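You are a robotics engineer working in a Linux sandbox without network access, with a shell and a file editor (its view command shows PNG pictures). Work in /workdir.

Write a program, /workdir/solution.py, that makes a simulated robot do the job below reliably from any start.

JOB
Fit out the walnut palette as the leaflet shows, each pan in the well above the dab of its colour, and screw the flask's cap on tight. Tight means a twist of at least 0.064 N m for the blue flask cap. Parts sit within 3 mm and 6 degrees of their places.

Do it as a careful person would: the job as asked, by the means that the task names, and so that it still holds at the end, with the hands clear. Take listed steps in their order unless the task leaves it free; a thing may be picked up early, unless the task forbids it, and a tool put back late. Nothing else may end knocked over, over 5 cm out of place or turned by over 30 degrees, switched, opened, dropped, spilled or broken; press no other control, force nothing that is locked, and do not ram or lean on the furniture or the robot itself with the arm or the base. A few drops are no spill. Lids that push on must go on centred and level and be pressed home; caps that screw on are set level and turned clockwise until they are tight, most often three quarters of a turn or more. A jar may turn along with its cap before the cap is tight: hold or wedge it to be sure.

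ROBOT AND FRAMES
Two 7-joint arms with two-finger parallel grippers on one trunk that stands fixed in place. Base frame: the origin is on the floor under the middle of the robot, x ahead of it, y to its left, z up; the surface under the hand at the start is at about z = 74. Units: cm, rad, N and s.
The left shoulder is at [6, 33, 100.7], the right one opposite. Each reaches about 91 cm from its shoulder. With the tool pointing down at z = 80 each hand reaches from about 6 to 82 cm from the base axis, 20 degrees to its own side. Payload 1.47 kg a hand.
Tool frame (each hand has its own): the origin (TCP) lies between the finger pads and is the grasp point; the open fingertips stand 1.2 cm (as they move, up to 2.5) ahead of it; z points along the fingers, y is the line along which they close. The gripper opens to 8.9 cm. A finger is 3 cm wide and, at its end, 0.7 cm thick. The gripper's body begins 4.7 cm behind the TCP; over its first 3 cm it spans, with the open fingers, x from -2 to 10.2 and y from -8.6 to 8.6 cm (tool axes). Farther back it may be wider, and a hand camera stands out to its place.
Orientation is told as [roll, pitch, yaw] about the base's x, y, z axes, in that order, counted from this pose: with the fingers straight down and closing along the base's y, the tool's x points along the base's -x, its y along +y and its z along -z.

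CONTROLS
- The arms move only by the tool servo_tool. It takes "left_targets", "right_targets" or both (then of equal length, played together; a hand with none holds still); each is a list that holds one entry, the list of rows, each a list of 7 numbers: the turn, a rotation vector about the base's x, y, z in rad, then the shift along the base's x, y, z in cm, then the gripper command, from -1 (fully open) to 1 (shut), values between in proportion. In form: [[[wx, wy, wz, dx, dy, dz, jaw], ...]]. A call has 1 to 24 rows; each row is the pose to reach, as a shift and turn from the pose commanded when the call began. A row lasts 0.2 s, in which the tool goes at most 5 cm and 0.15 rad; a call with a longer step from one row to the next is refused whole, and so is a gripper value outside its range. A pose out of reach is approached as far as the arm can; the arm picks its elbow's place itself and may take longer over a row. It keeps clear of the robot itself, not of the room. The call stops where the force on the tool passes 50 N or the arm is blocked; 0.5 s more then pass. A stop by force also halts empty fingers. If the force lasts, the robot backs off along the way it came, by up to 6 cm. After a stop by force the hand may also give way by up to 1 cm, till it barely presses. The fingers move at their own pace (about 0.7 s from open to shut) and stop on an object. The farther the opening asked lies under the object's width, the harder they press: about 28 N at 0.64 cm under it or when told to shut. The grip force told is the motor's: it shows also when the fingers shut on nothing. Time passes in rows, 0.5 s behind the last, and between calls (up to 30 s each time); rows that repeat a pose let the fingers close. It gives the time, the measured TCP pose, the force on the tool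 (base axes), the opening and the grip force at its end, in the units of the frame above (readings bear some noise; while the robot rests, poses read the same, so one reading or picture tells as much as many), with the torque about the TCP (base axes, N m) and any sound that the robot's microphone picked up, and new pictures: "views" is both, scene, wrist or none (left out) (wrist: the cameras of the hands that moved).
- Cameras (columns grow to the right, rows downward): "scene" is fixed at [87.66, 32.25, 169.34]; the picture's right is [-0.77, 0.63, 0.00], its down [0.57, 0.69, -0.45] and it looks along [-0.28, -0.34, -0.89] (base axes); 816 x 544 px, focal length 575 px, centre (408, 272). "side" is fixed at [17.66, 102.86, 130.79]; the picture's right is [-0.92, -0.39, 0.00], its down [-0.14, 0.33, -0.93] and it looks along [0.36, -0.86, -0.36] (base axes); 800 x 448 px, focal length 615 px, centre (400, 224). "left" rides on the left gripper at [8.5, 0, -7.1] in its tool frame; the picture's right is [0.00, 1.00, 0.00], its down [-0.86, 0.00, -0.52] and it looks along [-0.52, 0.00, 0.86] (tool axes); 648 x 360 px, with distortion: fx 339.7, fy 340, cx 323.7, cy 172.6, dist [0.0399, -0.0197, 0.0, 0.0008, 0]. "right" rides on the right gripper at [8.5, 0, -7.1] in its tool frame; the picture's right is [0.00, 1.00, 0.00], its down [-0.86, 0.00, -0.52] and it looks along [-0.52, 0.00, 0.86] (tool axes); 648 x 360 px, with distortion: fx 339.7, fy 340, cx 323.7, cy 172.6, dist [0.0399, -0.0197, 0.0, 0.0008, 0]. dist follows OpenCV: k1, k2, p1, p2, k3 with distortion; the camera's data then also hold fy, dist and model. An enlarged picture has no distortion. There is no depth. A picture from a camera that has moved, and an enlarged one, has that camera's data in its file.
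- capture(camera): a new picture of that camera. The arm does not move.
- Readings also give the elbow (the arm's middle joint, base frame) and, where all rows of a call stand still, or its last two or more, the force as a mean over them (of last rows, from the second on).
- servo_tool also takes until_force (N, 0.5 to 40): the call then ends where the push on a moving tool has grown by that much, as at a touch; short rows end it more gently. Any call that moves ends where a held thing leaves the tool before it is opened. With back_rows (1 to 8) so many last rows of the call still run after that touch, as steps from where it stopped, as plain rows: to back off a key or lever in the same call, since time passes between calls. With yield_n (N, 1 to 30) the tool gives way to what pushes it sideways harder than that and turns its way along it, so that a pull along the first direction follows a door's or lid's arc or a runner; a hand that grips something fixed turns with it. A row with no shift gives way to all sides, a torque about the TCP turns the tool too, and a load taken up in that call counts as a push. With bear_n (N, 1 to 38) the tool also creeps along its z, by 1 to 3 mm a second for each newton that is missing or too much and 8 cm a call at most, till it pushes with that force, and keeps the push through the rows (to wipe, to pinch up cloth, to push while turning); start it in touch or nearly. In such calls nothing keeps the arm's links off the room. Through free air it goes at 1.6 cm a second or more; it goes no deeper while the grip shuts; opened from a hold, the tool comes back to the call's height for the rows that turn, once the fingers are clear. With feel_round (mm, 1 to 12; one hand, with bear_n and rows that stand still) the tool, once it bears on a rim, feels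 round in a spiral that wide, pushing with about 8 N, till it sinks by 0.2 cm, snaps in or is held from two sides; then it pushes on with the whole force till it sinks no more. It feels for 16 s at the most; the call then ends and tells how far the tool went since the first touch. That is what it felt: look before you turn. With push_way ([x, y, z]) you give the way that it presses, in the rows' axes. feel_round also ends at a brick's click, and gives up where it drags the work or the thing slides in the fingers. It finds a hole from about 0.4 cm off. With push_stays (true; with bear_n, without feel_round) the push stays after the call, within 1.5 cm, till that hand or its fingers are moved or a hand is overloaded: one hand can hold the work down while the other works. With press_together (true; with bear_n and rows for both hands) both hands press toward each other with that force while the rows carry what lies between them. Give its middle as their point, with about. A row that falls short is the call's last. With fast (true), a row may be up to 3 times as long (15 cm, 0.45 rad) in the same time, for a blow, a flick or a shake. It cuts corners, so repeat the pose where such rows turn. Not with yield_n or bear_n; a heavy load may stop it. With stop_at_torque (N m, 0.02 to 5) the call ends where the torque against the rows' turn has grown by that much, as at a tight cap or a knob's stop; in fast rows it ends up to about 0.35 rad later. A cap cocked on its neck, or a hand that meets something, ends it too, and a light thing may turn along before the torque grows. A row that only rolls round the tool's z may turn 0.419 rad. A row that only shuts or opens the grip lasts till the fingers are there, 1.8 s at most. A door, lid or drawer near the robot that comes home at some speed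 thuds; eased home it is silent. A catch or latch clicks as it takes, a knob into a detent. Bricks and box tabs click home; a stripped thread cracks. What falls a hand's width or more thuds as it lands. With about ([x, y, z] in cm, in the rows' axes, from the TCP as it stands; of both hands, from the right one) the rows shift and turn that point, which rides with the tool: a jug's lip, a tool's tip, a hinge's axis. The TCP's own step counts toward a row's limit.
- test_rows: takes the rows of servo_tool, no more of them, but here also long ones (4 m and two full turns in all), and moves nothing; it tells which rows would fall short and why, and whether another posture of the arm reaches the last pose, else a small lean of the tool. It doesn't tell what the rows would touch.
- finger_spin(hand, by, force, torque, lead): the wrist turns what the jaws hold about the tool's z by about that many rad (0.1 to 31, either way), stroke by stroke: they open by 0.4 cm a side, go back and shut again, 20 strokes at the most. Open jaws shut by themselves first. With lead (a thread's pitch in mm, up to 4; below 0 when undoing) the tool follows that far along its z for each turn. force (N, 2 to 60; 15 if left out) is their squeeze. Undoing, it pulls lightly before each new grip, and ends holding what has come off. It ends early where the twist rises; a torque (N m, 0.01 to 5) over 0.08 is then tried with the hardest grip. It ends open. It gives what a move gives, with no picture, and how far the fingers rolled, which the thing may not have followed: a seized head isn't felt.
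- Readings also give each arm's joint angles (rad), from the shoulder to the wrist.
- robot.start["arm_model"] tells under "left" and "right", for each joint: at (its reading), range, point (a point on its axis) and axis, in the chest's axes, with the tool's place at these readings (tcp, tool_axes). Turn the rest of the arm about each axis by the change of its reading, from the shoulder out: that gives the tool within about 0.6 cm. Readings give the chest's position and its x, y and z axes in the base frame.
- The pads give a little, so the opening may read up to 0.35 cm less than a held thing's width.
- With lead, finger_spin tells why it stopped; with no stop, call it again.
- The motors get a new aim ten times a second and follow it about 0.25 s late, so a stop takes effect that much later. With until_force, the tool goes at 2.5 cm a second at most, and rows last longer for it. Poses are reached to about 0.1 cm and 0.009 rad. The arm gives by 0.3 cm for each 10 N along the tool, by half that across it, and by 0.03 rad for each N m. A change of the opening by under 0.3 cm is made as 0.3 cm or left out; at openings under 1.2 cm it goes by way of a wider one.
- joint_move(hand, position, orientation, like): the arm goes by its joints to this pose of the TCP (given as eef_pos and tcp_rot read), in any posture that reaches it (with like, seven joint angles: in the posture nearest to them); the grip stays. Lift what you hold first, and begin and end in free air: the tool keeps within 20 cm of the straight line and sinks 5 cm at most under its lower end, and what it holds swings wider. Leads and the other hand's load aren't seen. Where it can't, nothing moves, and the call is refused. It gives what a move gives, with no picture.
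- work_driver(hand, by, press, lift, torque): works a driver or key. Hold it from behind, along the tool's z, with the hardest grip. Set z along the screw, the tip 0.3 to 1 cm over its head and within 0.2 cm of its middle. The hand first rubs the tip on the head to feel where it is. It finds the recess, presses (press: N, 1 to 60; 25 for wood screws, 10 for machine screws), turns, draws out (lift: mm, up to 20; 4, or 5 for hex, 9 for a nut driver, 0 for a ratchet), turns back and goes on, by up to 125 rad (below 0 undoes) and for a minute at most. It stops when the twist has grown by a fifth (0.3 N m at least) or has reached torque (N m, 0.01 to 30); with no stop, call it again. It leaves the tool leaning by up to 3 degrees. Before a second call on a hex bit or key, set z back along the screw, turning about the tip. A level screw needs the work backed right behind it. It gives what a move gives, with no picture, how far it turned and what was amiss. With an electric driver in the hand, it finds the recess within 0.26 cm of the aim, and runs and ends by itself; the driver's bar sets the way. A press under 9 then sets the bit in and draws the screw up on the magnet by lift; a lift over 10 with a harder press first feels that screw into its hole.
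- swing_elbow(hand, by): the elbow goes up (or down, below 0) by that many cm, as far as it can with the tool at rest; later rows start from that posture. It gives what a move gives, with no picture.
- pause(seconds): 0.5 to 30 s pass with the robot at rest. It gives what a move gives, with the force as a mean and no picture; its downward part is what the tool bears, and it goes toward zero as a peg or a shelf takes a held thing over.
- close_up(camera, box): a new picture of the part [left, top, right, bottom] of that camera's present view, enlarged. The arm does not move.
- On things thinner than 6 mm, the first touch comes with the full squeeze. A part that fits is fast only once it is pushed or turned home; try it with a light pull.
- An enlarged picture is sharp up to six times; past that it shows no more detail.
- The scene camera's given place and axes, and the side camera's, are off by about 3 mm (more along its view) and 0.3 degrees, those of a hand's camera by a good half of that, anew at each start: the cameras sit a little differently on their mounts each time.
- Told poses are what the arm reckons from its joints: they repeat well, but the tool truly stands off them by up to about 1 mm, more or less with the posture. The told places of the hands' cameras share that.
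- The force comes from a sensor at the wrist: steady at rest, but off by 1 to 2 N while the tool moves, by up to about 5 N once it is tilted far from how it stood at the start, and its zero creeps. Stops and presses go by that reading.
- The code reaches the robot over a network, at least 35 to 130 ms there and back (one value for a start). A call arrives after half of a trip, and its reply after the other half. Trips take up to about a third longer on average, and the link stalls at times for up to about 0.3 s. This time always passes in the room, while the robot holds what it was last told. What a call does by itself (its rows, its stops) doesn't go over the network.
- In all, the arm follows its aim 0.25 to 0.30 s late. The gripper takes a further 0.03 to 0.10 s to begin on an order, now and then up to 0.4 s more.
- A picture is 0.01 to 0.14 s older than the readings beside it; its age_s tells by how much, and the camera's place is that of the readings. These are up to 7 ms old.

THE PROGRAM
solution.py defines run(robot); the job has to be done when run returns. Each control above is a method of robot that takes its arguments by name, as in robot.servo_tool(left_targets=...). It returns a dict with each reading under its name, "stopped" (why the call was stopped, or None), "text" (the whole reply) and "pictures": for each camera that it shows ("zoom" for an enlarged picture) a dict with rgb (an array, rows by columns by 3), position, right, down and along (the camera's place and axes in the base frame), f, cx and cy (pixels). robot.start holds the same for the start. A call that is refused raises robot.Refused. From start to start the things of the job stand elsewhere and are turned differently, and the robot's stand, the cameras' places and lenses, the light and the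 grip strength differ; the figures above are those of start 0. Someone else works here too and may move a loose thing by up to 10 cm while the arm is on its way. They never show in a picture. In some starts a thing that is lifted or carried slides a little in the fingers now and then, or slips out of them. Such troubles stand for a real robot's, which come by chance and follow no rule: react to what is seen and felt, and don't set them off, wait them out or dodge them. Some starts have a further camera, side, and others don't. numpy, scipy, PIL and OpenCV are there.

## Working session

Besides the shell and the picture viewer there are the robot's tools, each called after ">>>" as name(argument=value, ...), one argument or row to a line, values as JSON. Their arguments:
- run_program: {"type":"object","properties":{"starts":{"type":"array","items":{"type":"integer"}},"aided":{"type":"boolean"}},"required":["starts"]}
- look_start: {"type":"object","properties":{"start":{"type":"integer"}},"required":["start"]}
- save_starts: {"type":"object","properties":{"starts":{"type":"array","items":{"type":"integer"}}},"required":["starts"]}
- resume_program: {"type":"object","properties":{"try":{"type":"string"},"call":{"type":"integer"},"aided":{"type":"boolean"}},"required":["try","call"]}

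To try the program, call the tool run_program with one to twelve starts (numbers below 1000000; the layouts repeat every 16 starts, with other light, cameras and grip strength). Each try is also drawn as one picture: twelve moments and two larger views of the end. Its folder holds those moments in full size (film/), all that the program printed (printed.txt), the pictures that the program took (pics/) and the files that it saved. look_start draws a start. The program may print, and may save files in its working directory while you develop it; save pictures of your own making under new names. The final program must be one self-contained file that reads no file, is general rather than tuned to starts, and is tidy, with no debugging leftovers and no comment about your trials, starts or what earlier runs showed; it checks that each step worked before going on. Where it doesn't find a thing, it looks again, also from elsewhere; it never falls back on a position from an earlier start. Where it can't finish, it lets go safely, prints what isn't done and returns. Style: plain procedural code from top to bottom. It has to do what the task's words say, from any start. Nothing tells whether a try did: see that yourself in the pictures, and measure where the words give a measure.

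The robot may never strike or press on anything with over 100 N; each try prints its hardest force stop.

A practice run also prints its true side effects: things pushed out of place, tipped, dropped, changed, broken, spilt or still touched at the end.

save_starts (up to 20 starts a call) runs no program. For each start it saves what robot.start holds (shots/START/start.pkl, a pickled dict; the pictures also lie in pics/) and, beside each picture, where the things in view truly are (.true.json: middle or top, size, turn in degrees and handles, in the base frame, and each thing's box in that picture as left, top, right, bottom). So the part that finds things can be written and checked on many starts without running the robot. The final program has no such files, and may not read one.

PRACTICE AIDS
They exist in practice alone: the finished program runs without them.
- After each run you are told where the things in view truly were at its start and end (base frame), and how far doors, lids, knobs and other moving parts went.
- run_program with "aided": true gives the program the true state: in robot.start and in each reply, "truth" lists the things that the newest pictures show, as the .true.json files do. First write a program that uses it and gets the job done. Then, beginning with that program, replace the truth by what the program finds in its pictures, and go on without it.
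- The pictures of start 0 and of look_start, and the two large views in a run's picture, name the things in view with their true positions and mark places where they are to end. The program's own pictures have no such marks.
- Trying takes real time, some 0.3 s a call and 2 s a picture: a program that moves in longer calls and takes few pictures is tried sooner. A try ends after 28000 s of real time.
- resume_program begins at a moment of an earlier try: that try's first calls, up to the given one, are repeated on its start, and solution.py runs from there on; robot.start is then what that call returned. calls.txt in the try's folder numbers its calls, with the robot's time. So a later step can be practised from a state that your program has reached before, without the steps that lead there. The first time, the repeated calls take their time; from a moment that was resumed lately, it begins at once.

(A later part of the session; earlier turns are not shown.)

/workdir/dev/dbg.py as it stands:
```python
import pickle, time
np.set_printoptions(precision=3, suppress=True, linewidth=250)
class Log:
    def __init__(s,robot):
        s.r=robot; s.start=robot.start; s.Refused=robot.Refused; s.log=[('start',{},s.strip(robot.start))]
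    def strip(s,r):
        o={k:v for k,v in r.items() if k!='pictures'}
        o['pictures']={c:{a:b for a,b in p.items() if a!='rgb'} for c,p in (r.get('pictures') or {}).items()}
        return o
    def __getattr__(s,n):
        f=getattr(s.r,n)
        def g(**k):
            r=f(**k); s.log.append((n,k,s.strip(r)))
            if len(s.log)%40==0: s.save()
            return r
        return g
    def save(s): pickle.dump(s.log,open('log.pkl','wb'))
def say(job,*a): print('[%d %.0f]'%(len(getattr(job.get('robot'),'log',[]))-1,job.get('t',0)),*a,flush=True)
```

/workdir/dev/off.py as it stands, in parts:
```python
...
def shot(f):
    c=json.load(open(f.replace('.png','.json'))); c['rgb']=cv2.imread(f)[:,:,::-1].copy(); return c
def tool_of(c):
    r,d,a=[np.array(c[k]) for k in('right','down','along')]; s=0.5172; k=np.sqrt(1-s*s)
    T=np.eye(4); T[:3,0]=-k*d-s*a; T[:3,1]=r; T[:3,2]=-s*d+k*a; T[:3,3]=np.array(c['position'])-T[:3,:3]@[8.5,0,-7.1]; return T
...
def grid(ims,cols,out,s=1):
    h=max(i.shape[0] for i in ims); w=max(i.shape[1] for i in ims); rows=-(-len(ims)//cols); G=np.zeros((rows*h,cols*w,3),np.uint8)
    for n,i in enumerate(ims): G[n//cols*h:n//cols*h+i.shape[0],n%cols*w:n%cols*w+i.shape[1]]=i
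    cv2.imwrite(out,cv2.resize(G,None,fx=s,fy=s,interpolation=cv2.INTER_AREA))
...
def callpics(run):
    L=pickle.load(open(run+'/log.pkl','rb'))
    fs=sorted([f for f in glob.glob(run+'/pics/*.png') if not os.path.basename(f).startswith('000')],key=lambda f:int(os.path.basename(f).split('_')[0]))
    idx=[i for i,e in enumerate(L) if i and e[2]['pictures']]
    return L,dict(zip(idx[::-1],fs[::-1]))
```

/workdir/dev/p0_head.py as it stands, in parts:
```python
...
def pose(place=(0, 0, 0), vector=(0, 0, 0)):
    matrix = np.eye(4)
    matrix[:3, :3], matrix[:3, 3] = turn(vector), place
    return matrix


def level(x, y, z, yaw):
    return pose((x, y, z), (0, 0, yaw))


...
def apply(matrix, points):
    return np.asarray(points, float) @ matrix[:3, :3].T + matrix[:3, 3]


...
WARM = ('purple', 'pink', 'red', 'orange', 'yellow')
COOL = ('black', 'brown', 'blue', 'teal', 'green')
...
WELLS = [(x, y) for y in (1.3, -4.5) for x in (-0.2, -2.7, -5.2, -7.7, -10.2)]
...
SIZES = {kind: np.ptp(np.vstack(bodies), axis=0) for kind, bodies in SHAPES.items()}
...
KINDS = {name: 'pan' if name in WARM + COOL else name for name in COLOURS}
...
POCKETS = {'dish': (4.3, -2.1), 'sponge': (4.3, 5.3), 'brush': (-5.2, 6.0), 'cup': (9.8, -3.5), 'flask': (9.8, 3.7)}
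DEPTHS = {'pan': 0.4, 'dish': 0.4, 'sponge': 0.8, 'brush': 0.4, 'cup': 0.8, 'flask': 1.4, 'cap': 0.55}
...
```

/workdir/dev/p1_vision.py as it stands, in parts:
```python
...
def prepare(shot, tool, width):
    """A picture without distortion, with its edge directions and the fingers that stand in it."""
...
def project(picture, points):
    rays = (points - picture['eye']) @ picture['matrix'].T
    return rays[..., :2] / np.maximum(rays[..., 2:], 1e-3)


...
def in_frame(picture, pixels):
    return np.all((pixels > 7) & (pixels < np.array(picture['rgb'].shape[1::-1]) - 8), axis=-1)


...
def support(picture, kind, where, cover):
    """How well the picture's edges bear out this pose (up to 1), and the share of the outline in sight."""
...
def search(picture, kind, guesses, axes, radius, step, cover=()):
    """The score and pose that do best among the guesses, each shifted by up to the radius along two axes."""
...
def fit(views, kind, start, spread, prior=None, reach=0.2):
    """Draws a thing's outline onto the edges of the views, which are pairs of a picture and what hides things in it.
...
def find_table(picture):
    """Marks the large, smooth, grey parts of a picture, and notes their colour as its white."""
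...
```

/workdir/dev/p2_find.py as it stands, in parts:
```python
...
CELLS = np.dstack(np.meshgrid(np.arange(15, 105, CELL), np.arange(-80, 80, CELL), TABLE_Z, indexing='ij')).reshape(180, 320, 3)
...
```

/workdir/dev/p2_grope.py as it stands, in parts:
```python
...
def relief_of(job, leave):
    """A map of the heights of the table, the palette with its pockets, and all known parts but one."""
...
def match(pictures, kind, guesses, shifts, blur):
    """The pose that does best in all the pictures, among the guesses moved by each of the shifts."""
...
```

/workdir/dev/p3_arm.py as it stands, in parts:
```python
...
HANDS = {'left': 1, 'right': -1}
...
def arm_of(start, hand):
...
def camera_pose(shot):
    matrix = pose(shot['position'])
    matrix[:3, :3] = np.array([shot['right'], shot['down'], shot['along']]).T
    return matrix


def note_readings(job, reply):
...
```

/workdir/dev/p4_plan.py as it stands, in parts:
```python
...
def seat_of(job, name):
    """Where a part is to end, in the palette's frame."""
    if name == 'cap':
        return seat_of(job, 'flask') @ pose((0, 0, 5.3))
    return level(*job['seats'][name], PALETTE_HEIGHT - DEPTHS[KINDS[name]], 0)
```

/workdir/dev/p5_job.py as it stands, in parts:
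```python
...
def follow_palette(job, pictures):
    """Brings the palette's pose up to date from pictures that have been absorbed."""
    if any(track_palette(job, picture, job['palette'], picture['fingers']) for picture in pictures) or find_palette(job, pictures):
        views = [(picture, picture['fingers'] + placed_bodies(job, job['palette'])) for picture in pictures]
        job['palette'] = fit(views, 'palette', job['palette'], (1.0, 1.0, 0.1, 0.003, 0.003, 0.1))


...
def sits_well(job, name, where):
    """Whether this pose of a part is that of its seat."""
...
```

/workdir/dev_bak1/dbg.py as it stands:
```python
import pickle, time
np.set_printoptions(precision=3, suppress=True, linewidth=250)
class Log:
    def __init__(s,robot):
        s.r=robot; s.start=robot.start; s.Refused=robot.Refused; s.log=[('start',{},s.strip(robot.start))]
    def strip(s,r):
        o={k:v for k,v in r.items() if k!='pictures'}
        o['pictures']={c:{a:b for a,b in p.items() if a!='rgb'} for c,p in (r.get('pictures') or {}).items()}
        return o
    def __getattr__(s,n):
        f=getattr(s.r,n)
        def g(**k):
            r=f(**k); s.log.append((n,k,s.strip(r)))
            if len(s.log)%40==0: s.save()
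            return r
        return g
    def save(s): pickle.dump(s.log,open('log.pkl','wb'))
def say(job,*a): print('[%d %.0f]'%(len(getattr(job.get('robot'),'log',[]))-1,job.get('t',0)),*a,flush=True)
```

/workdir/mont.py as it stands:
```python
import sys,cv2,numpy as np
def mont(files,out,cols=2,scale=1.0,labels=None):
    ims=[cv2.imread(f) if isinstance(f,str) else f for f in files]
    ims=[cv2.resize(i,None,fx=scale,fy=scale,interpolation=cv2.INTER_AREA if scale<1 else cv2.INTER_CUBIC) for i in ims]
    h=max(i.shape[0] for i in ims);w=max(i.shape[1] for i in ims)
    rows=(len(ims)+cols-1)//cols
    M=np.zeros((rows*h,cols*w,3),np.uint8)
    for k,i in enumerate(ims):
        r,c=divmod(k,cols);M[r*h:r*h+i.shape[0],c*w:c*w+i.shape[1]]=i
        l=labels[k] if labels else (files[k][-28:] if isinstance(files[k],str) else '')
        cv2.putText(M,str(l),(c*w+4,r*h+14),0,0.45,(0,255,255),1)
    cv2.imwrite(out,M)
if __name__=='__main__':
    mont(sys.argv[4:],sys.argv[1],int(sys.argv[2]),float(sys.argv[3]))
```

```bash
cd /workdir && cat >> dev/off.py <<'E'
import re
class Run:
    def __init__(s,name):
        s.dir='/workdir/runs/'+name; s.L,s.P=callpics(s.dir); s.txt=open(s.dir+'/printed.txt').read().splitlines()
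        l=[l for l in s.txt if '] palette [' in l][0]
        m=re.search(r'palette \[(.*?)\] (\S+)',l); s.pal=level(*[float(v) for v in m[1].split()][:2],74,np.radians(float(m[2])))
        s.offs=dict(zip(HANDS,[np.array(eval(g)) for g in re.findall(r'array\((\[.*?\])\)',l)]))
        st=s.L[0][2]; j={'arms':{h:{} for h in HANDS}}; note_readings(j,st)
        s.mount={h:np.linalg.inv(j['arms'][h]['now'])@camera_pose(st['pictures'][h]) for h in HANDS}
    def pic(s,i):
        h=s.L[i][1]['camera']; c=shot(s.P[i]); c.update(list(s.L[i][2]['pictures'].values())[0])
        w=[e[2][h+'_width'] for e in s.L[:i] if h+'_width' in e[2]][-1]
        T=camera_pose(c)@np.linalg.inv(s.mount[h]); p=prepare(c,T,w); p['eye']-=T[:3,:3]@s.offs[h]; return p
    def job(s,placed=()):
        job={'placed':{},'palette':s.pal,'seats':dict(POCKETS,**dict(zip(WARM+COOL,WELLS))),'things':[],'held':None,'last':{},'astray':set(),'seen':np.zeros(CELLS.shape[:2],int),'bare':np.zeros(CELLS.shape[:2],int)}
        st=s.L[0][2]; job['arms']={h:arm_of(st,h) for h in HANDS}; note_readings(job,st)
        for n in placed: job['placed'][n]=seat_of(job,n)
        return job
    def inspections(s):
        d={}
        for l in s.txt:
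            m=re.match(r'\[(\d+) \d+\] SEATED (\w+)',l)
            if m: d.setdefault(int(m[1]),[]).append(m[2])
        for i,names in d.items():
            if len(names)>1: yield sorted(k for k in s.P if k<=i)[-3:],names
E
cat > tmp/c2.py <<'E'
exec(open('/workdir/dev/off.py').read())
def perches(kind,seat):
    yield seat
    for axis,sign in itertools.product((0,1),(-1,1)):
        way=sign*np.eye(3)[axis]; ang=np.arctan2(DEPTHS[kind],SIZES[kind][axis]-0.3)
        yield seat@pose(0.25*way+(0,0,DEPTHS[kind]/2),ang*np.cross(way,(0,0,1)))
for r in ('014_start7','014_start1','014_start4','014_start13'):
    R=Run(r)
    for calls,names in R.inspections():
        if 'sponge' not in names and r!='014_start13': continue
        job=R.job(names); pics=[R.pic(i) for i in calls]
        for p in pics: find_table(p)
        follow_palette(job,pics); print(r,calls)
        for name in names:
            if name not in sys.argv[1:] and len(sys.argv)>1: continue
            kind,relief=KINDS[name],relief_of(job,name); seat=job['palette']@seat_of(job,name)
            views=[(dict(p,relief=relief),p['fingers']) for p in pics]; out=[]
            for st in perches(kind,seat):
                w=fit(views,kind,st,(0.3,0.3,0.3,0.1,0.1,0.1),reach=0.25)
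                e,sh=np.array([support(p,kind,w,c) for p,c in views]).T
                ok=sits_well(job,name,w); out.append((e@sh/sh.sum(),ok,job['sit'].round(2)))
            b=max(out,key=lambda o:o[0])
            print('  ',name,' '.join('%.2f%s'%(o[0],'+' if o[1] else '-') for o in out),b[2])
E
time python3 tmp/c2.py sponge
```

```text
014_start7 [396, 401, 406]
   sponge 0.73+ 0.65- 0.84- 0.67- 0.76- [ 0.1  -0.04  0.29  0.   -0.24  0.01]
014_start7 [564, 569, 574]
   sponge 0.75+ 0.65- 0.87- 0.64- 0.78- [ 0.13 -0.04  0.34 -0.   -0.26 -0.  ]
014_start7 [626, 631, 636]
   sponge 0.77+ 0.64- 0.88- 0.65- 0.78- [ 0.15 -0.05  0.38 -0.01 -0.25 -0.01]
014_start1 [504, 509, 513]
   sponge 0.80+ 0.81- 0.73- 0.69- 0.72- [-0.11 -0.01  0.25 -0.01  0.18  0.02]
014_start4 [432, 436, 440]
   sponge 0.84+ 0.83- 0.83- 0.68- 0.75- [-0.05  0.03  0.04 -0.02 -0.03  0.  ]
014_start13 [195, 199, 203]
014_start13 [501, 505, 509]
   sponge 0.85+ 0.80- 0.81- 0.73- 0.73- [-0.08  0.04  0.08  0.01 -0.03 -0.  ]
real	0m5.317s
user	0m5.464s
sys	0m0.116s
```

```bash
cd /workdir && time python3 tmp/c2.py | awk '/^014/{print;next} {m=0; for(i=3;i<=6;i++){v=substr($i,1,4)+0; if(substr($i,5,1)=="-" && v>m)m=v}; d=m-substr($2,1,4); if(d>-0.01 || substr($2,5,1)=="-") print d, $0}'
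```

```text
014_start7 [396, 401, 406]
0    purple 0.79+ 0.79- 0.75- 0.76- 0.78+ [-0.04  0.02  0.1   0.    0.04  0.01]
0.02    pink 0.77+ 0.75- 0.71- 0.74- 0.79- [-0.07  0.03  0.    0.11  0.02 -0.02]
0    red 0.78+ 0.76- 0.68- 0.74- 0.78- [-0.1   0.08 -0.01  0.1   0.04 -0.03]
0.04    orange 0.72+ 0.76- 0.66- 0.69- 0.75- [-0.12  0.02  0.07  0.02  0.23  0.01]
0.06    yellow 0.68+ 0.73- 0.66- 0.68- 0.74- [-0.11  0.02  0.04  0.15  0.08 -0.02]
0    black 0.77+ 0.75- 0.76- 0.73- 0.77- [-0.02  0.14  0.12  0.1  -0.01 -0.01]
0.01    brown 0.76+ 0.77- 0.70- 0.74- 0.78+ [-0.06  0.09  0.08  0.07  0.03  0.  ]
0    blue 0.79+ 0.76- 0.71- 0.77- 0.79- [-0.1   0.1   0.05  0.08  0.07 -0.01]
0.01    teal 0.74+ 0.75- 0.72- 0.71- 0.74- [-0.16  0.02  0.02 -0.04  0.25  0.05]
0.02    green 0.71+ 0.73- 0.71- 0.66- 0.72- [-0.15 -0.    0.04 -0.03  0.27  0.04]
0.11    sponge 0.73+ 0.65- 0.84- 0.67- 0.76- [ 0.1  -0.04  0.29  0.   -0.24  0.01]
014_start7 [564, 569, 574]
0    purple 0.80+ 0.80- 0.78- 0.76- 0.79+ [-0.06  0.01  0.07  0.01  0.05 -0.  ]
0.01    pink 0.79+ 0.77- 0.73- 0.75- 0.80- [-0.07  0.04 -0.02  0.12  0.   -0.03]
0.03    red 0.78+ 0.77- 0.73- 0.75- 0.81- [-0.08  0.08  0.03  0.1   0.06 -0.03]
0.01    orange 0.73+ 0.73- 0.66- 0.71- 0.74- [-0.07  0.04  0.04  0.11  0.08 -0.  ]
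0.05    yellow 0.70+ 0.75- 0.66- 0.70- 0.75- [-0.13  0.02  0.07 -0.    0.22  0.02]
0.01    black 0.75+ 0.76- 0.74- 0.73- 0.76- [-0.03  0.12  0.11  0.09  0.   -0.02]
0.01    blue 0.79- 0.79- 0.70- 0.77- 0.80- [-0.09  0.1   0.06  0.08  0.06 -0.02]
0.01    teal 0.74+ 0.75- 0.72- 0.72- 0.75- [-0.16  0.03  0.01 -0.04  0.26  0.03]
0.06    green 0.68+ 0.74- 0.72- 0.66- 0.72- [-0.14 -0.    0.02 -0.03  0.28  0.04]
0.12    sponge 0.75+ 0.65- 0.87- 0.64- 0.78- [ 0.13 -0.04  0.34 -0.   -0.26 -0.  ]
014_start7 [626, 631, 636]
0    purple 0.81+ 0.80- 0.78- 0.78- 0.81- [-0.06  0.05  0.04  0.1   0.05 -0.01]
0.01    pink 0.79+ 0.77- 0.71- 0.76- 0.80- [-0.05  0.03  0.02  0.11  0.03 -0.01]
0.02    red 0.78+ 0.76- 0.71- 0.75- 0.80- [-0.08  0.06  0.03  0.09  0.03 -0.02]
0.01    orange 0.73+ 0.73- 0.66- 0.70- 0.74- [-0.05  0.03  0.02  0.11  0.06 -0.  ]
0.01    yellow 0.74+ 0.75- 0.67- 0.71- 0.75- [-0.07  0.01  0.04  0.14  0.08 -0.02]
0    black 0.77+ 0.75- 0.76- 0.76- 0.77- [-0.04  0.12  0.1   0.1  -0.01 -0.01]
0.01    brown 0.78+ 0.76- 0.74- 0.77- 0.79- [-0.06  0.08  0.08  0.09  0.03 -0.02]
0    blue 0.79+ 0.77- 0.71- 0.78- 0.79- [-0.09  0.08  0.06  0.09  0.06 -0.02]
0.02    teal 0.75+ 0.77- 0.73- 0.73- 0.75- [-0.15  0.01 -0.02 -0.04  0.26  0.03]
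0.05    green 0.70+ 0.75- 0.70- 0.70- 0.72- [-0.16 -0.01  0.01 -0.02  0.32  0.02]
0.11    sponge 0.77+ 0.64- 0.88- 0.65- 0.78- [ 0.15 -0.05  0.38 -0.01 -0.25 -0.01]
014_start1 [504, 509, 513]
0    red 0.75+ 0.72- 0.75- 0.70- 0.76+ [-0.02  0.07  0.04  0.05 -0.06  0.01]
0.04    yellow 0.71+ 0.75- 0.66- 0.70- 0.75+ [-0.06  0.09  0.07  0.06 -0.   -0.01]
0.01    brown 0.69- 0.63- 0.70- 0.69- 0.69+ [ 0.04 -0.09 -0.03 -0.05 -0.23 -0.01]
0.01    blue 0.74+ 0.68- 0.73- 0.70- 0.75- [-0.02  0.09 -0.04  0.12 -0.07 -0.  ]
-0.02    teal 0.73- 0.71- 0.70- 0.71- 0.72+ [-0.07 -0.03  0.01 -0.08 -0.05  0.01]
0.01    sponge 0.80+ 0.81- 0.73- 0.69- 0.72- [-0.11 -0.01  0.25 -0.01  0.18  0.02]
014_start4 [432, 436, 440]
0.01    pink 0.79+ 0.80- 0.77- 0.77+ 0.79+ [-0.03 -0.    0.12 -0.03  0.17  0.02]
0.01    red 0.77+ 0.78- 0.77- 0.75- 0.79+ [-0.01  0.06  0.15  0.04 -0.02 -0.  ]
0.01    yellow 0.73- 0.72- 0.65- 0.71- 0.74- [ 0.01  0.03  0.1   0.1   0.08 -0.03]
0.03    black 0.73+ 0.71- 0.76- 0.73- 0.75- [ 0.04 -0.    0.19 -0.02 -0.09  0.01]
0.02    green 0.71+ 0.71- 0.73- 0.66- 0.73- [-0.    0.1   0.19  0.11  0.   -0.01]
0    cap 0.95+ 0.95- 0.93- 0.92- 0.87- [-0.02  0.03 -0.    0.    0.03  0.  ]
014_start13 [195, 199, 203]
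0    red 0.77+ 0.73- 0.77- 0.72- 0.76+ [ 0.13  0.06  0.19  0.01 -0.2   0.01]
0    orange 0.76+ 0.76- 0.76- 0.71+ 0.74+ [ 0.13  0.06  0.14  0.01 -0.2  -0.01]
014_start13 [501, 505, 509]
0.02    purple 0.75+ 0.73- 0.71- 0.72+ 0.77- [ 0.01  0.12  0.21  0.05 -0.03 -0.  ]
0.01    orange 0.74+ 0.72- 0.75- 0.70- 0.78+ [ 0.04  0.14  0.18  0.06 -0.03 -0.02]
0.01    yellow 0.74+ 0.75- 0.73- 0.68- 0.75+ [ 0.    0.06  0.13 -0.03  0.26 -0.02]
0.03    black 0.66+ 0.63- 0.64- 0.62- 0.69- [-0.02  0.13  0.12  0.1  -0.02  0.02]
0.01    brown 0.68+ 0.69- 0.65- 0.65- 0.69- [-0.01  0.13  0.23  0.04 -0.   -0.01]
0.02    teal 0.75+ 0.71- 0.77- 0.65- 0.77- [ 0.07  0.07  0.11  0.01 -0.16  0.01]
0.04    green 0.71+ 0.71- 0.69- 0.66- 0.75- [-0.03  0.14  0.2   0.03  0.01 -0.01]
0.05    brush 0.75+ 0.71- 0.80- 0.78- 0.75+ [ 0.28 -0.02  0.16  0.    0.01 -0.  ]
real	0m17.127s
user	0m17.292s
sys	0m0.120s
```

```bash
cd /workdir && python3 - <<'E'
import re,glob,numpy as np
for f in sorted(glob.glob('runs/014_start*/printed.txt')):
    print(f)
    left=[]
    for l in open(f):
        if '] over' in l:
            v=np.array(re.search(r'slid \[(.*?)\]',l)[1].split(),float)
            if np.abs(v[:3]).max()>0.3 or np.abs(v[3:]).max()>0.03: print('  ',re.sub(' +',' ',l.strip())[:170])
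        if '] insert' in l: left.append(l.split()[3][:3]+':'+'/'.join(l.split()[-2:]))
    print(' '.join(left))
E
grep -n "stop " runs/014_start7/printed.txt | cut -c1-330; sed -n 138,152p runs/014_start7/printed.txt | cut -c1-200
```

```text
runs/014_start1/printed.txt
   [203 386] over orange True [0.903 0.399] [-0.047 -0.003 0.007] [0.795 0.735 0.699] slid [0.412 0.043 0.234 0. 0. 0. ]
   [484 809] over cap True [0.933 0.295] [-0.151 0.023 -0.064] [0.794 0.767 0.748] slid [ 0. 0.334 -0.17 -0. -0. -0. ]
pur:0.30/-0.04 pin:-0.00/-0.00 red:-0.04/-0.04 ora:-0.03/-0.03 yel:-0.03/-0.03 bla:-0.03/-0.03 bro:0.28/-0.05 blu:-0.02/-0.02 tea:-0.01/-0.01 gre:0.26/-0.02 dis:0.01/0.01 spo:0.46/-0.23 bru:0.24/0.24 cup:0.01/0.01 fla:1.15/0.03 cap:-0.07/-0.07
runs/014_start13/printed.txt
pur:0.25/-0.07 pin:0.32/-0.01 red:-0.03/-0.03 ora:-0.07/-0.07 yel:0.32/0.05 bla:0.25/-0.06 bro:0.24/-0.02 blu:0.27/-0.04 tea:-0.06/-0.06 gre:-0.01/-0.01 dis:0.26/0.00 spo:0.23/-0.31 bru:0.19/0.19 cup:0.00/0.00 fla:-0.01/-0.01 cap:-0.10/-0.10
runs/014_start4/printed.txt
pur:0.27/-0.07 pin:-0.03/-0.03 red:0.00/0.00 ora:0.28/-0.01 yel:-0.00/-0.00 bla:-0.05/-0.05 bro:-0.04/-0.04 blu:-0.07/-0.07 tea:0.25/-0.01 gre:0.01/0.01 dis:0.04/0.04 spo:0.38/0.27 bru:0.19/0.19 cup:-0.04/-0.04 fla:1.17/0.08 cap:0.47/0.46 cap:-0.12/-0.12
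runs/014_start7/printed.txt
   [300 481] over sponge True [0.952 0.189] [0.044 0.046 0.01 ] [0.718 0.613 0.787] slid [ 0.736 0.011 -0.559 -0. -0.374 0. ]
   [382 647] over sponge True [0.923 0.258] [-0.048 0.043 -0.038] [0.711 0.69 0.74 ] slid [-0.723 0.018 -0.696 -0. 0.284 -0. ]
pur:-0.06/-0.06 pin:0.00/0.00 red:-0.05/-0.05 ora:-0.03/-0.03 yel:0.29/-0.01 bla:0.24/-0.11 bro:0.22/-0.11 blu:-0.05/-0.05 tea:0.27/-0.02 gre:-0.07/-0.07 dis:0.00/0.00 spo:-0.10/-0.10 spo:-0.19/-0.19 bru:0.17/0.17 cup:-0.02/-0.02 fla:0.04/0.04 cap:-0.05/-0.05
138:[441 755] stop left stopped in row 5 (left hand): the held thing left the tool; the commanded pose is now the measured one [61.1   1.4  83.49] [51.776 -6.987 83.499] [ 0.508  0.693  0.019  1.443 -0.023  1.004 -1.063]
148:[513 935] stop right stopped in row 22 (right hand): the arm was blocked (forearm on something outside); the commanded pose is now the measured one [ 59.37 -18.93  78.27] [ 59.    -19.245  78.28 ] [-0.672  0.836  0.728  1.874  0.588  0.822 -1.915]
149:[516 938] stop right stopped in row 2 (right hand): the arm was blocked; the commanded pose is now the measured one [ 59.13 -18.71  77.4 ] [ 59.41 -18.88  84.12] [-0.665  0.853  0.724  1.88   0.586  0.805 -1.925]
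[441 755] stop left stopped in row 5 (left hand): the held thing left the tool; the commanded pose is now the measured one [61.1   1.4  83.49] [51.776 -6.987 83.499] [ 0.508  0.693  0.019  1.443 -0.02
[441 755] FAILED cup False
[467 807] FALLEN cup 4 score 0.78 at [72.89   2.46  75.511] up [ 0.  0. -1.] on palette [-0.089 17.361  1.483] from [61.114  1.41  81.49 ]
[467 807] PLAN cup left RESCUE cost 12.01 [72.89  2.46] [ 60.4 -18. ] lean 1.00 0.55 w 3.8
[474 851] closed 3.81 27.9 [-0.004 -0.018 -0.042]
[475 852] carry z 88.2 gap 1.30
[503 906] FALLEN cup 4 score 0.92 at [ 61.983 -18.048  76.009] up [-0.001  1.     0.   ] on palette [20.715  7.007  1.938] from [ 61.365 -17.915  75.345]
[503 906] PLAN cup right RESCUE cost 3.26 [ 60.384 -18.059] [ 59.   -18.35] lean 0.25 1.10 w 3.8
[510 928] closed 3.76 27.5 [-0.059  0.025  0.008]
[511 929] carry z 78.3 gap 1.30
[513 935] stop right stopped in row 22 (right hand): the arm was blocked (forearm on something outside); the commanded pose is now the measured one [ 59.37 -18.93  78.27] [ 59.    -19.245  78.28 ] [-0
[516 938] stop right stopped in row 2 (right hand): the arm was blocked; the commanded pose is now the measured one [ 59.13 -18.71  77.4 ] [ 59.41 -18.88  84.12] [-0.665  0.853  0.724  1.88   0.586  0
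[537 969] FALLEN cup 4 score 1.07 at [ 58.958 -18.576  75.669] up [-0. -0.  1.] on palette [21.306  4.019  1.597] from [ 59.403 -17.321  75.998]
[537 969] PLAN cup right final cost 0.59 [ 59.005 -18.573] [51.756 -6.87 ] lean 0.01 0.01 w 3.8
[542 981] hover cup right merit 0.74 moved [-0.044  0.045  0.002] [ 0.274  0.389 -0.009  1.881 -0.002  0.867  1.78 ]
```

```bash
cd /workdir && python3 - <<'E'
exec(open('/workdir/dev/off.py').read())
R=Run('014_start7'); job=R.job()
for i in (510,511,512,513,514,515,516):
    n,k,r=R.L[i]; print(i,n,r.get('right_eef_pos'),r.get('right_tcp_rot'),r.get('right_elbow'),r.get('right_contact_force'),r.get('stopped'))
arm=job['arms']['right']; q=np.array(R.L[513][2]['right_joint angles'])
chain=np.eye(4)
for axis,point,angle in zip(arm['axes'],arm['points'],q-arm['at']):
    print(apply(chain,point),chain[:3,:3]@axis)
    link=pose(vector=axis*angle); link[:3,3]=point-link[:3,:3]@point; chain=chain@link
print(chain@arm['tool'])
print(arm['range'])
for t in R.L[0][2]['truth']+R.L[513][2].get('truth',[]): print(t['name'],t['centre'],t['size'],t['yaw'])
E
ls runs/014_start7 runs/014_start7/film
```

```text
510 servo_tool [62.27, -18.02, 77.37] [0.005, -0.253, -3.138] [30.09, -27.6, 117.31] [-0.4, -0.4, 1.6] None
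511 servo_tool [62.24, -18.03, 78.28] [0.005, -0.253, -3.138] [29.91, -27.71, 117.71] [-0.2, -0.6, 0.8] None
512 servo_tool [62.25, -18.04, 78.42] [0.005, -0.251, -3.138] [29.91, -27.71, 117.71] [-0.2, -0.3, 1.1] None
513 servo_tool [59.37, -18.93, 78.27] [-0.328, 0.906, -1.937] [27.31, -45.39, 117.4] [0.1, -0.2, 0.8] stopped in row 22 (right hand): the arm was blocked (forearm on something outside); the commanded pose is now the measured one
514 servo_tool [59.47, -18.94, 77.17] [-0.326, 0.904, -1.936] [27.69, -45.51, 116.7] [-0.1, -0.5, 1.0] None
515 servo_tool [59.41, -18.88, 77.12] [-0.323, 0.904, -1.932] [27.69, -45.51, 116.7] [-0.2, -0.5, 1.4] None
516 servo_tool [59.13, -18.71, 77.4] [-0.328, 0.904, -1.936] [27.51, -45.51, 117.0] [0.1, -0.5, 1.4] stopped in row 2 (right hand): the arm was blocked; the commanded pose is now the measured one
[  6.003 -32.978 100.7  ] [0. 0. 1.]
[  6.003 -32.978 100.7  ] [0.622 0.783 0.   ]
[ 23.028 -46.505 120.342] [ 0.581 -0.462  0.67 ]
[ 27.257 -45.405 117.429] [0.115 0.862 0.494]
[ 53.814 -36.774  96.142] [ 0.596  0.338 -0.729]
[ 53.814 -36.774  96.142] [0.537 0.508 0.674]
[ 59.916 -31.135  87.043] [-0.032  0.811 -0.585]
[[  0.221   0.975  -0.032  59.427]
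 [  0.576  -0.104   0.811 -18.991]
 [  0.787  -0.198  -0.585  78.285]
 [  0.      0.      0.      1.   ]]
[[-3.054  3.054]
 [-2.025  2.059]
 [-3.054  3.054]
 [-0.052  3.159]
 [-3.054  3.054]
 [-1.658  3.107]
 [-3.054  3.054]]
walnut palette [55.5, 2.9, 75.0] [25.6, 15.8, 2.0] -92.0
yellow whole pan [57.0, 31.7, 74.6] [1.9, 3.0, 1.2] 47.0
orange whole pan [67.1, 21.1, 74.6] [1.9, 3.0, 1.2] 64.0
red whole pan [64.7, 28.2, 74.6] [1.9, 3.0, 1.2] -123.0
pink whole pan [73.3, 30.9, 74.6] [1.9, 3.0, 1.2] 98.0
purple whole pan [32.1, 44.2, 74.6] [1.9, 3.0, 1.2] 132.0
green whole pan [59.1, 23.8, 74.6] [1.9, 3.0, 1.2] 132.0
teal whole pan [32.4, 16.5, 74.6] [1.9, 3.0, 1.2] -71.0
blue whole pan [42.3, 26.4, 74.6] [1.9, 3.0, 1.2] -59.0
brown whole pan [40.0, 10.3, 74.6] [1.9, 3.0, 1.2] -8.0
black whole pan [49.2, 43.3, 74.6] [1.9, 3.0, 1.2] 47.0
china mixing dish [39.4, -28.2, 74.7] [4.0, 8.0, 1.4] -141.0
blotting sponge [45.9, -16.9, 75.1] [4.0, 2.4, 2.2] 165.0
steel water cup [68.8, 8.1, 75.6] [3.8, 3.8, 3.2] 33.0
water flask [69.4, -4.7, 77.2] [2.4, 4.4, 6.4] 60.0
travel brush [67.4, -18.7, 74.6] [12.5, 1.1, 1.1] 83.0
walnut palette [55.6, 2.9, 75.0] [25.6, 15.8, 2.0] -92.0
yellow whole pan [57.2, 13.1, 76.2] [1.9, 3.0, 1.2] 88.0
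orange whole pan [57.1, 10.5, 76.2] [1.9, 3.0, 1.2] 88.0
red whole pan [57.0, 8.0, 76.2] [1.9, 3.0, 1.2] -91.0
pink whole pan [56.9, 5.5, 76.2] [1.9, 3.0, 1.2] 88.0
purple whole pan [56.9, 3.0, 76.2] [1.9, 3.0, 1.2] 88.0
green whole pan [51.4, 13.2, 76.2] [1.9, 3.0, 1.2] 89.0
teal whole pan [51.3, 10.7, 76.2] [1.9, 3.0, 1.2] -92.0
blue whole pan [51.2, 8.2, 76.2] [1.9, 3.0, 1.2] -92.0
brown whole pan [51.2, 5.7, 76.2] [1.9, 3.0, 1.2] -92.0
black whole pan [51.1, 3.2, 76.2] [1.9, 3.0, 1.2] 88.0
china mixing dish [53.4, -1.4, 76.3] [4.0, 8.0, 1.4] -91.0
blotting sponge [60.7, -1.8, 76.7] [4.0, 2.4, 2.2] -92.0
steel water cup [59.3, -17.7, 77.4] [3.8, 3.8, 3.2] -67.0
water flask [69.4, -4.7, 77.2] [2.4, 4.4, 6.4] 60.0
travel brush [61.7, 7.9, 76.2] [12.5, 1.1, 1.1] -91.0
runs/014_start7:
calls.txt
film
film.png
log.pkl
pics
printed.txt
solution.py

runs/014_start7/film:
00_0s.png
01_39s.png
02_111s.png
03_140s.png
04_197s.png
05_277s.png
06_385s.png
07_533s.png
08_736s.png
09_883s.png
10_1039s.png
11_1188s.png
```

```bash
cd /workdir && python3 - <<'E'
exec(open('/workdir/dev/off.py').read())
fs=glob.glob('runs/014_start7/pics/000_*.png'); print(fs)
ims=[cv2.resize(cv2.imread(f),(816,544)) for f in ['runs/014_start7/film/09_883s.png']+[f for f in fs if 'scene' in f or 'side' in f]]
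L,P=callpics('runs/014_start7')
ims+=[cv2.resize(cv2.imread(P[k]),(816,453)) for k in sorted(P) if 15<k<33][:4]
grid(ims,2,'tmp/o.png')
E
```

```text
['runs/014_start7/pics/000_scene.png', 'runs/014_start7/pics/000_left.png', 'runs/014_start7/pics/000_right.png', 'runs/014_start7/pics/000_side.png']
```

View /workdir/tmp/o.png

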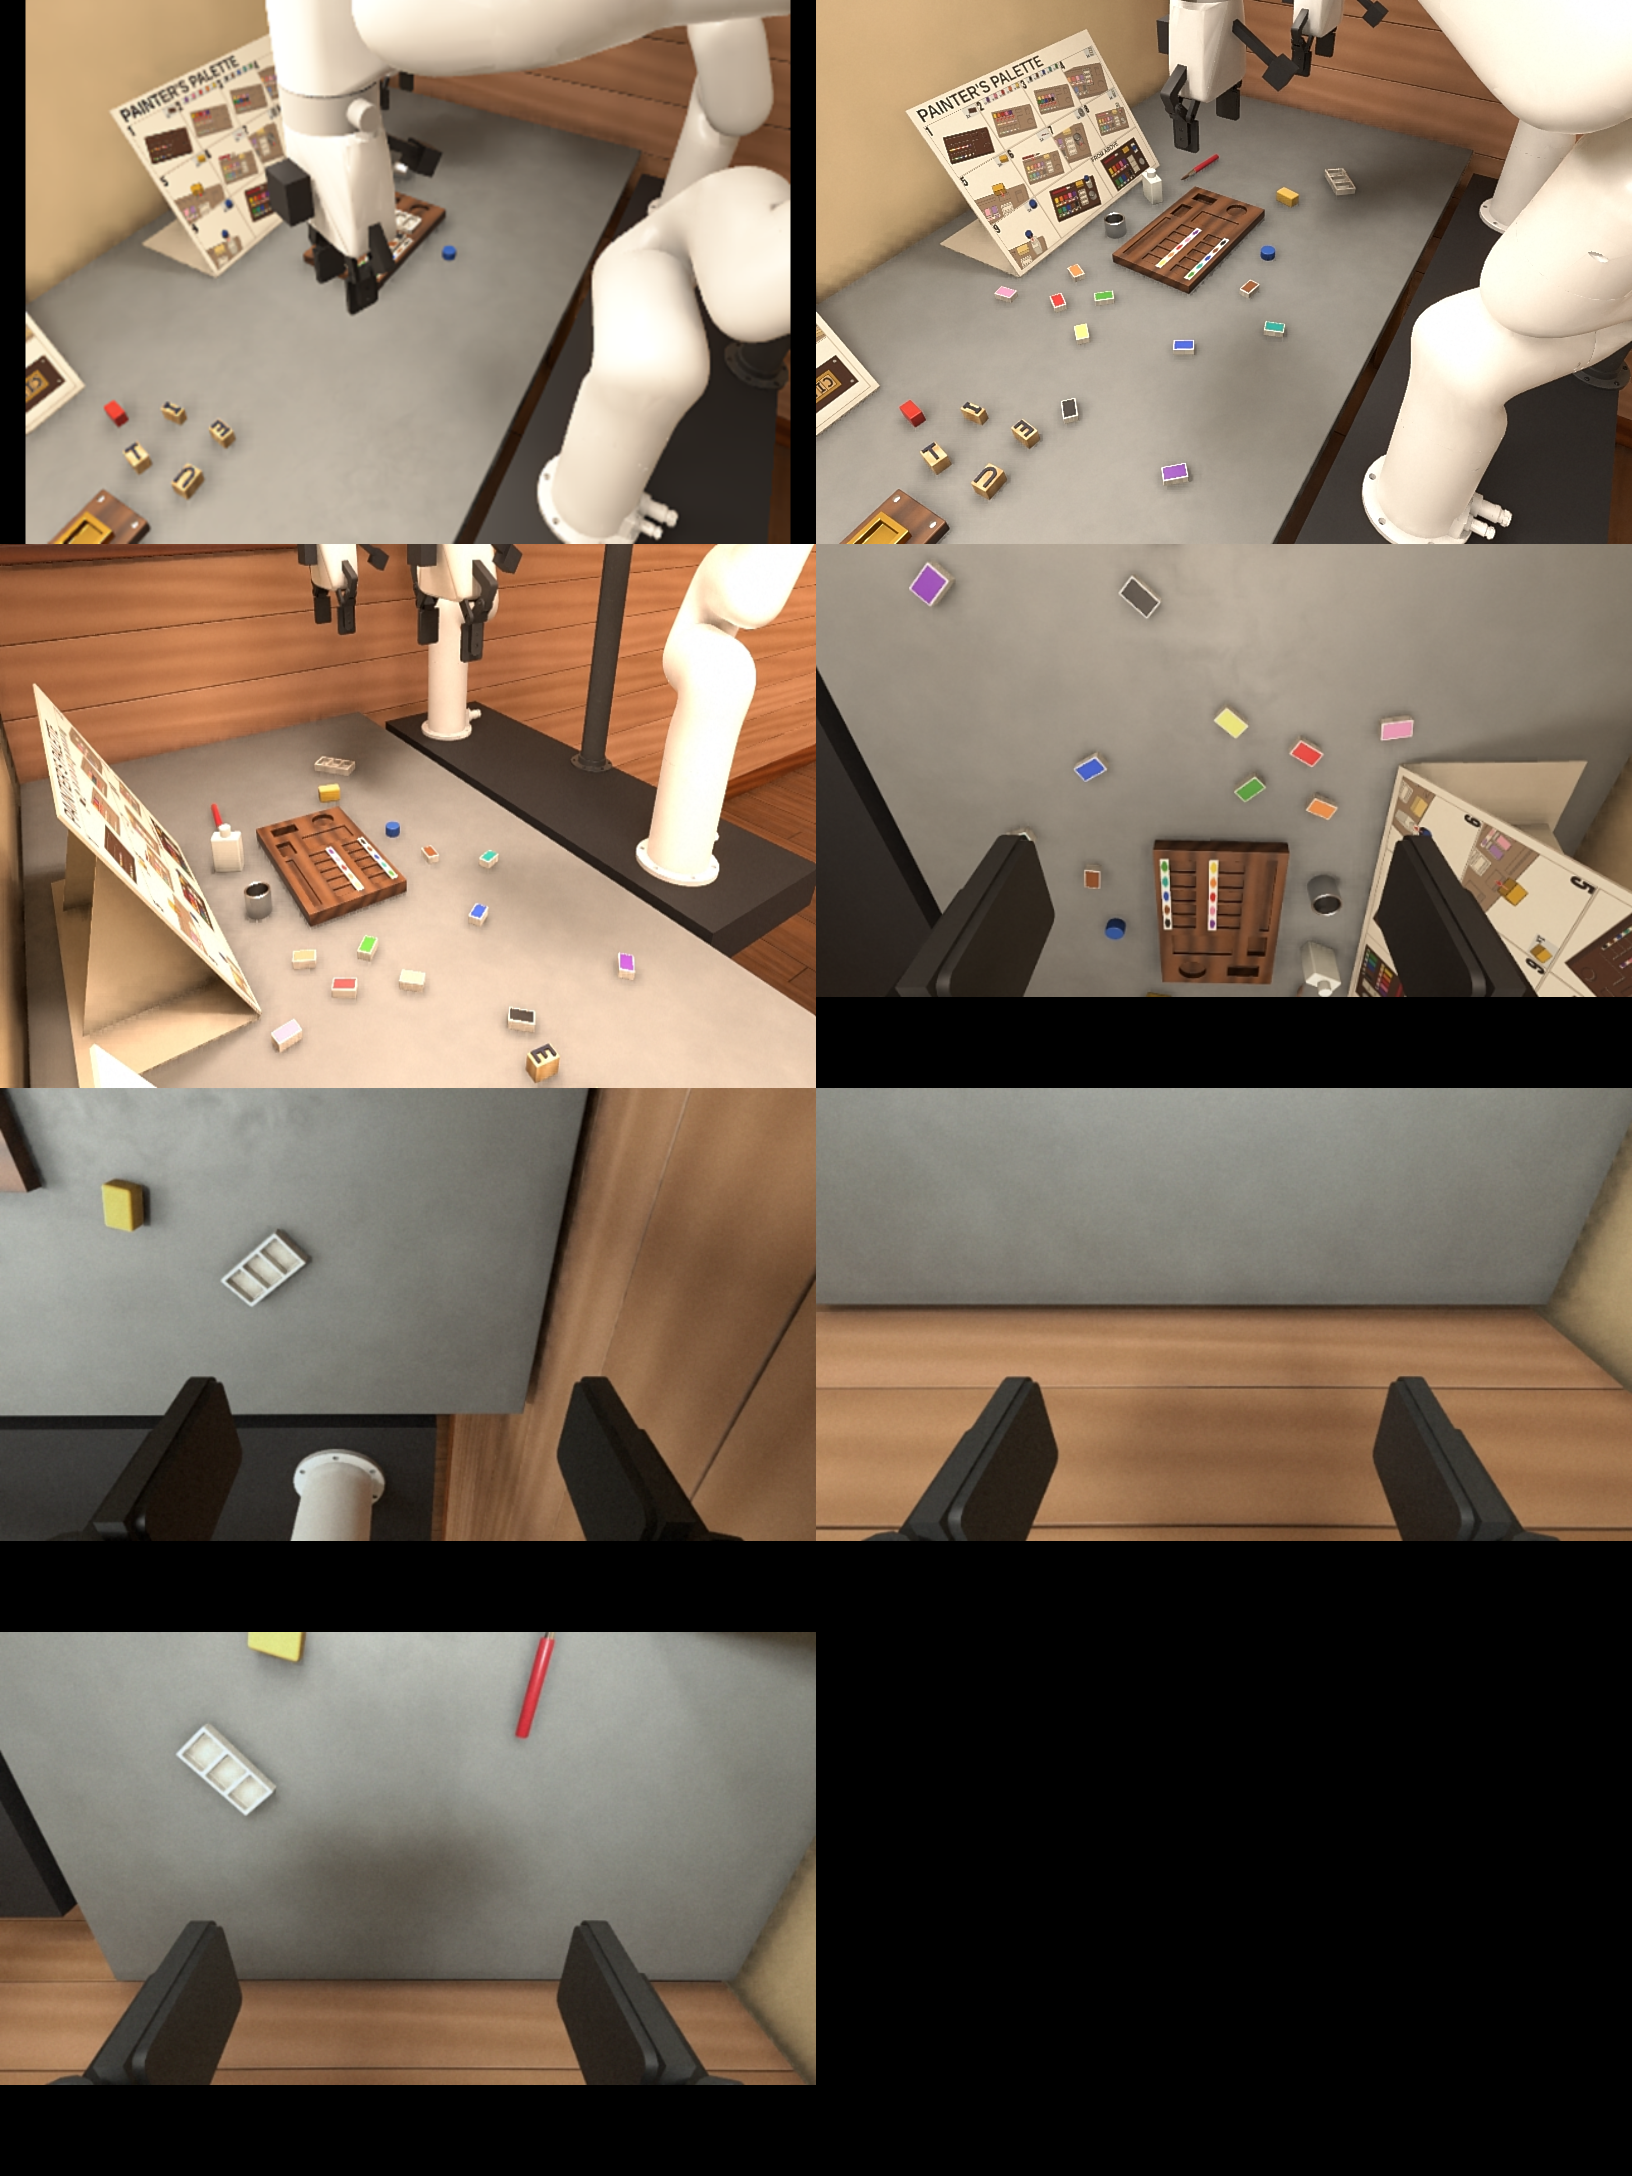

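```bash
cd /workdir && cat > tmp/c3.py <<'E'
exec(open('/workdir/dev/off.py').read())
ims=[]
for d in sorted(glob.glob('runs/01[0234]_start*')+glob.glob('runs/009_start*'),key=lambda d:int(d.split('start')[1])%16):
    L,P=callpics(d)
    seen=np.zeros(CELLS.shape[:2],int); bare=seen.copy()
    for i in sorted(P)[:14]:
        if L[i][0]!='capture': continue
        c=shot(P[i]); c.update(list(L[i][2]['pictures'].values())[0]); p=prepare(c,tool_of(c),8.9); find_table(p)
        pixels=project(p,CELLS).reshape(-1,2); inside=np.flatnonzero(in_frame(p,pixels)); cols,rows=pixels[inside].round().astype(int).T
        seen.flat[inside]+=p['open'][rows,cols]; bare.flat[inside]+=p['table'][rows,cols]
    b=grey_opening(bare>0.35*seen,5); ys=CELLS[0,:,1][b.sum(0)>20]; sy=CELLS[0,:,1][(seen>0).sum(0)>40]
    E={h:np.array([e[2][h+'_elbow'] for e in L if h+'_elbow' in e[2]]) for h in HANDS}
    T={h:np.array([e[2][h+'_eef_pos'] for e in L if h+'_elbow' in e[2]]) for h in HANDS}
    parts=np.array([t['centre'] for e in L[:33] for t in e[2].get('truth') or []] or [[0,0,0]])
    print(d[5:],'table y',ys.min(),ys.max(),'seen',sy.min(),sy.max(),'| elbow R start %.1f min %.1f  L start %.1f max %.1f'%(E['right'][0,1],E['right'][:,1].min(),E['left'][0,1],E['left'][:,1].max()),'tcp %.1f %.1f'%(T['right'][:,1].min(),T['left'][:,1].max()),'parts',parts[:,1].min(),parts[:,1].max())
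E
time python3 tmp/c3.py
```

```text
012_start0 table y -71.5 79.5 seen -80.0 79.5 | elbow R start -44.6 min -44.6  L start 31.6 max 38.3 tcp -55.4 43.0 parts -55.5 27.5
014_start1 table y -76.5 79.5 seen -80.0 79.5 | elbow R start -50.1 min -50.1  L start 30.2 max 38.5 tcp -48.7 43.1 parts -48.6 24.1
010_start1 table y -76.5 79.5 seen -80.0 79.5 | elbow R start -50.1 min -50.1  L start 30.2 max 38.3 tcp -46.4 43.0 parts 0 0
013_start17 table y -76.0 79.5 seen -80.0 79.5 | elbow R start -53.0 min -53.0  L start 29.7 max 38.4 tcp -48.7 43.0 parts -48.6 24.1
009_start17 table y -75.5 78.0 seen -78.5 78.5 | elbow R start -53.0 min -53.0  L start 29.7 max 38.6 tcp -46.0 41.9 parts -48.6 24.1
012_start2 table y -71.5 79.5 seen -80.0 79.5 | elbow R start -42.6 min -42.6  L start 36.2 max 38.4 tcp -44.9 43.1 parts -44.8 29.8
009_start18 table y -70.5 79.0 seen -78.5 79.0 | elbow R start -40.1 min -40.1  L start 37.7 max 38.6 tcp -44.8 42.1 parts -44.8 29.8
012_start3 table y -56.5 79.5 seen -80.0 79.5 | elbow R start -36.6 min -38.3  L start 42.6 max 42.6 tcp -43.1 43.0 parts -26.4 40.2
013_start19 table y -56.5 79.5 seen -80.0 79.5 | elbow R start -34.3 min -38.5  L start 47.1 max 47.2 tcp -43.0 43.0 parts -26.3 40.2
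009_start19 table y -56.5 77.5 seen -78.5 77.5 | elbow R start -34.3 min -38.5  L start 47.1 max 47.2 tcp -41.9 41.9 parts -26.3 40.2
010_start4 table y -76.0 79.5 seen -80.0 79.5 | elbow R start -50.2 min -50.2  L start 33.0 max 38.6 tcp -54.7 43.0 parts 0 0
014_start4 table y -76.0 79.5 seen -80.0 79.5 | elbow R start -50.2 min -50.2  L start 33.0 max 38.4 tcp -54.5 43.0 parts -54.5 22.5
009_start20 table y -76.5 78.0 seen -78.5 78.0 | elbow R start -48.2 min -48.2  L start 31.7 max 38.5 tcp -46.3 42.1 parts -54.5 22.5
012_start5 table y -56.5 79.5 seen -80.0 79.5 | elbow R start -32.3 min -38.4  L start 36.8 max 38.6 tcp -43.0 43.9 parts -32.7 43.9
009_start21 table y -56.5 78.0 seen -78.5 78.0 | elbow R start -43.6 min -43.6  L start 47.7 max 47.8 tcp -41.9 42.0 parts -32.7 43.9
012_start6 table y -66.5 79.5 seen -80.0 79.5 | elbow R start -40.0 min -40.0  L start 35.2 max 38.5 tcp -48.0 43.1 parts -47.8 28.7
012_start7 table y -56.0 79.5 seen -80.0 79.5 | elbow R start -41.8 min -41.8  L start 36.2 max 38.3 tcp -43.1 44.4 parts -28.2 44.2
014_start7 table y -56.5 79.5 seen -80.0 79.5 | elbow R start -41.8 min -45.5  L start 36.2 max 38.5 tcp -43.1 44.4 parts -28.2 44.2
009_start23 table y -56.5 78.0 seen -78.5 78.0 | elbow R start -38.5 min -38.6  L start 40.4 max 40.4 tcp -42.1 42.0 parts -28.2 44.2
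012_start8 table y -71.5 79.5 seen -80.0 79.5 | elbow R start -45.2 min -45.2  L start 32.2 max 38.5 tcp -43.1 43.0 parts -41.8 23.3
012_start9 table y -66.0 79.5 seen -80.0 79.5 | elbow R start -45.3 min -45.4  L start 41.0 max 41.0 tcp -43.0 43.1 parts -41.2 34.0
012_start10 table y -80.0 79.5 seen -80.0 79.5 | elbow R start -37.2 min -38.5  L start 36.1 max 38.5 tcp -43.1 43.0 parts -32.8 38.9
009_start26 table y -56.5 78.5 seen -78.0 78.5 | elbow R start -40.5 min -40.5  L start 35.8 max 38.6 tcp -41.8 41.9 parts -32.8 38.9
012_start11 table y -56.5 79.5 seen -80.0 79.5 | elbow R start -43.3 min -43.3  L start 46.3 max 46.4 tcp -43.0 43.0 parts -31.0 42.5
009_start27 table y -56.5 78.0 seen -79.0 78.0 | elbow R start -32.7 min -38.5  L start 34.4 max 38.5 tcp -41.9 41.9 parts -31.0 42.5
013_start12 table y -56.5 79.5 seen -80.0 79.5 | elbow R start -30.1 min -38.2  L start 46.1 max 46.1 tcp -43.1 43.9 parts -29.2 43.7
009_start28 table y -56.0 78.0 seen -78.5 78.0 | elbow R start -42.2 min -42.2  L start 44.5 max 44.5 tcp -41.9 43.6 parts -29.2 43.7
014_start13 table y -76.5 79.5 seen -80.0 79.5 | elbow R start -21.8 min -39.6  L start 29.6 max 38.4 tcp -55.4 43.1 parts -55.3 16.7
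013_start13 table y -76.5 79.5 seen -80.0 79.5 | elbow R start -21.8 min -39.7  L start 29.6 max 38.5 tcp -55.3 43.1 parts -55.3 16.7
009_start29 table y -76.0 78.5 seen -80.0 78.5 | elbow R start -23.5 min -38.4  L start 30.5 max 38.5 tcp -45.7 41.9 parts -55.2 16.8
013_start14 table y -61.5 79.5 seen -80.0 79.5 | elbow R start -46.6 min -46.6  L start 35.5 max 38.3 tcp -43.1 43.1 parts -32.6 30.5
009_start30 table y -61.0 78.5 seen -78.5 78.5 | elbow R start -48.0 min -48.0  L start 36.8 max 38.5 tcp -41.9 41.9 parts -32.6 30.5
013_start15 table y -71.5 79.5 seen -80.0 79.5 | elbow R start -54.3 min -54.3  L start 31.4 max 38.6 tcp -50.4 43.1 parts -49.8 26.4
009_start31 table y -71.0 78.0 seen -78.5 78.0 | elbow R start -51.5 min -51.5  L start 29.1 max 38.5 tcp -49.8 42.0 parts -49.8 26.4
real	0m32.945s
user	0m34.002s
sys	0m0.480s
```

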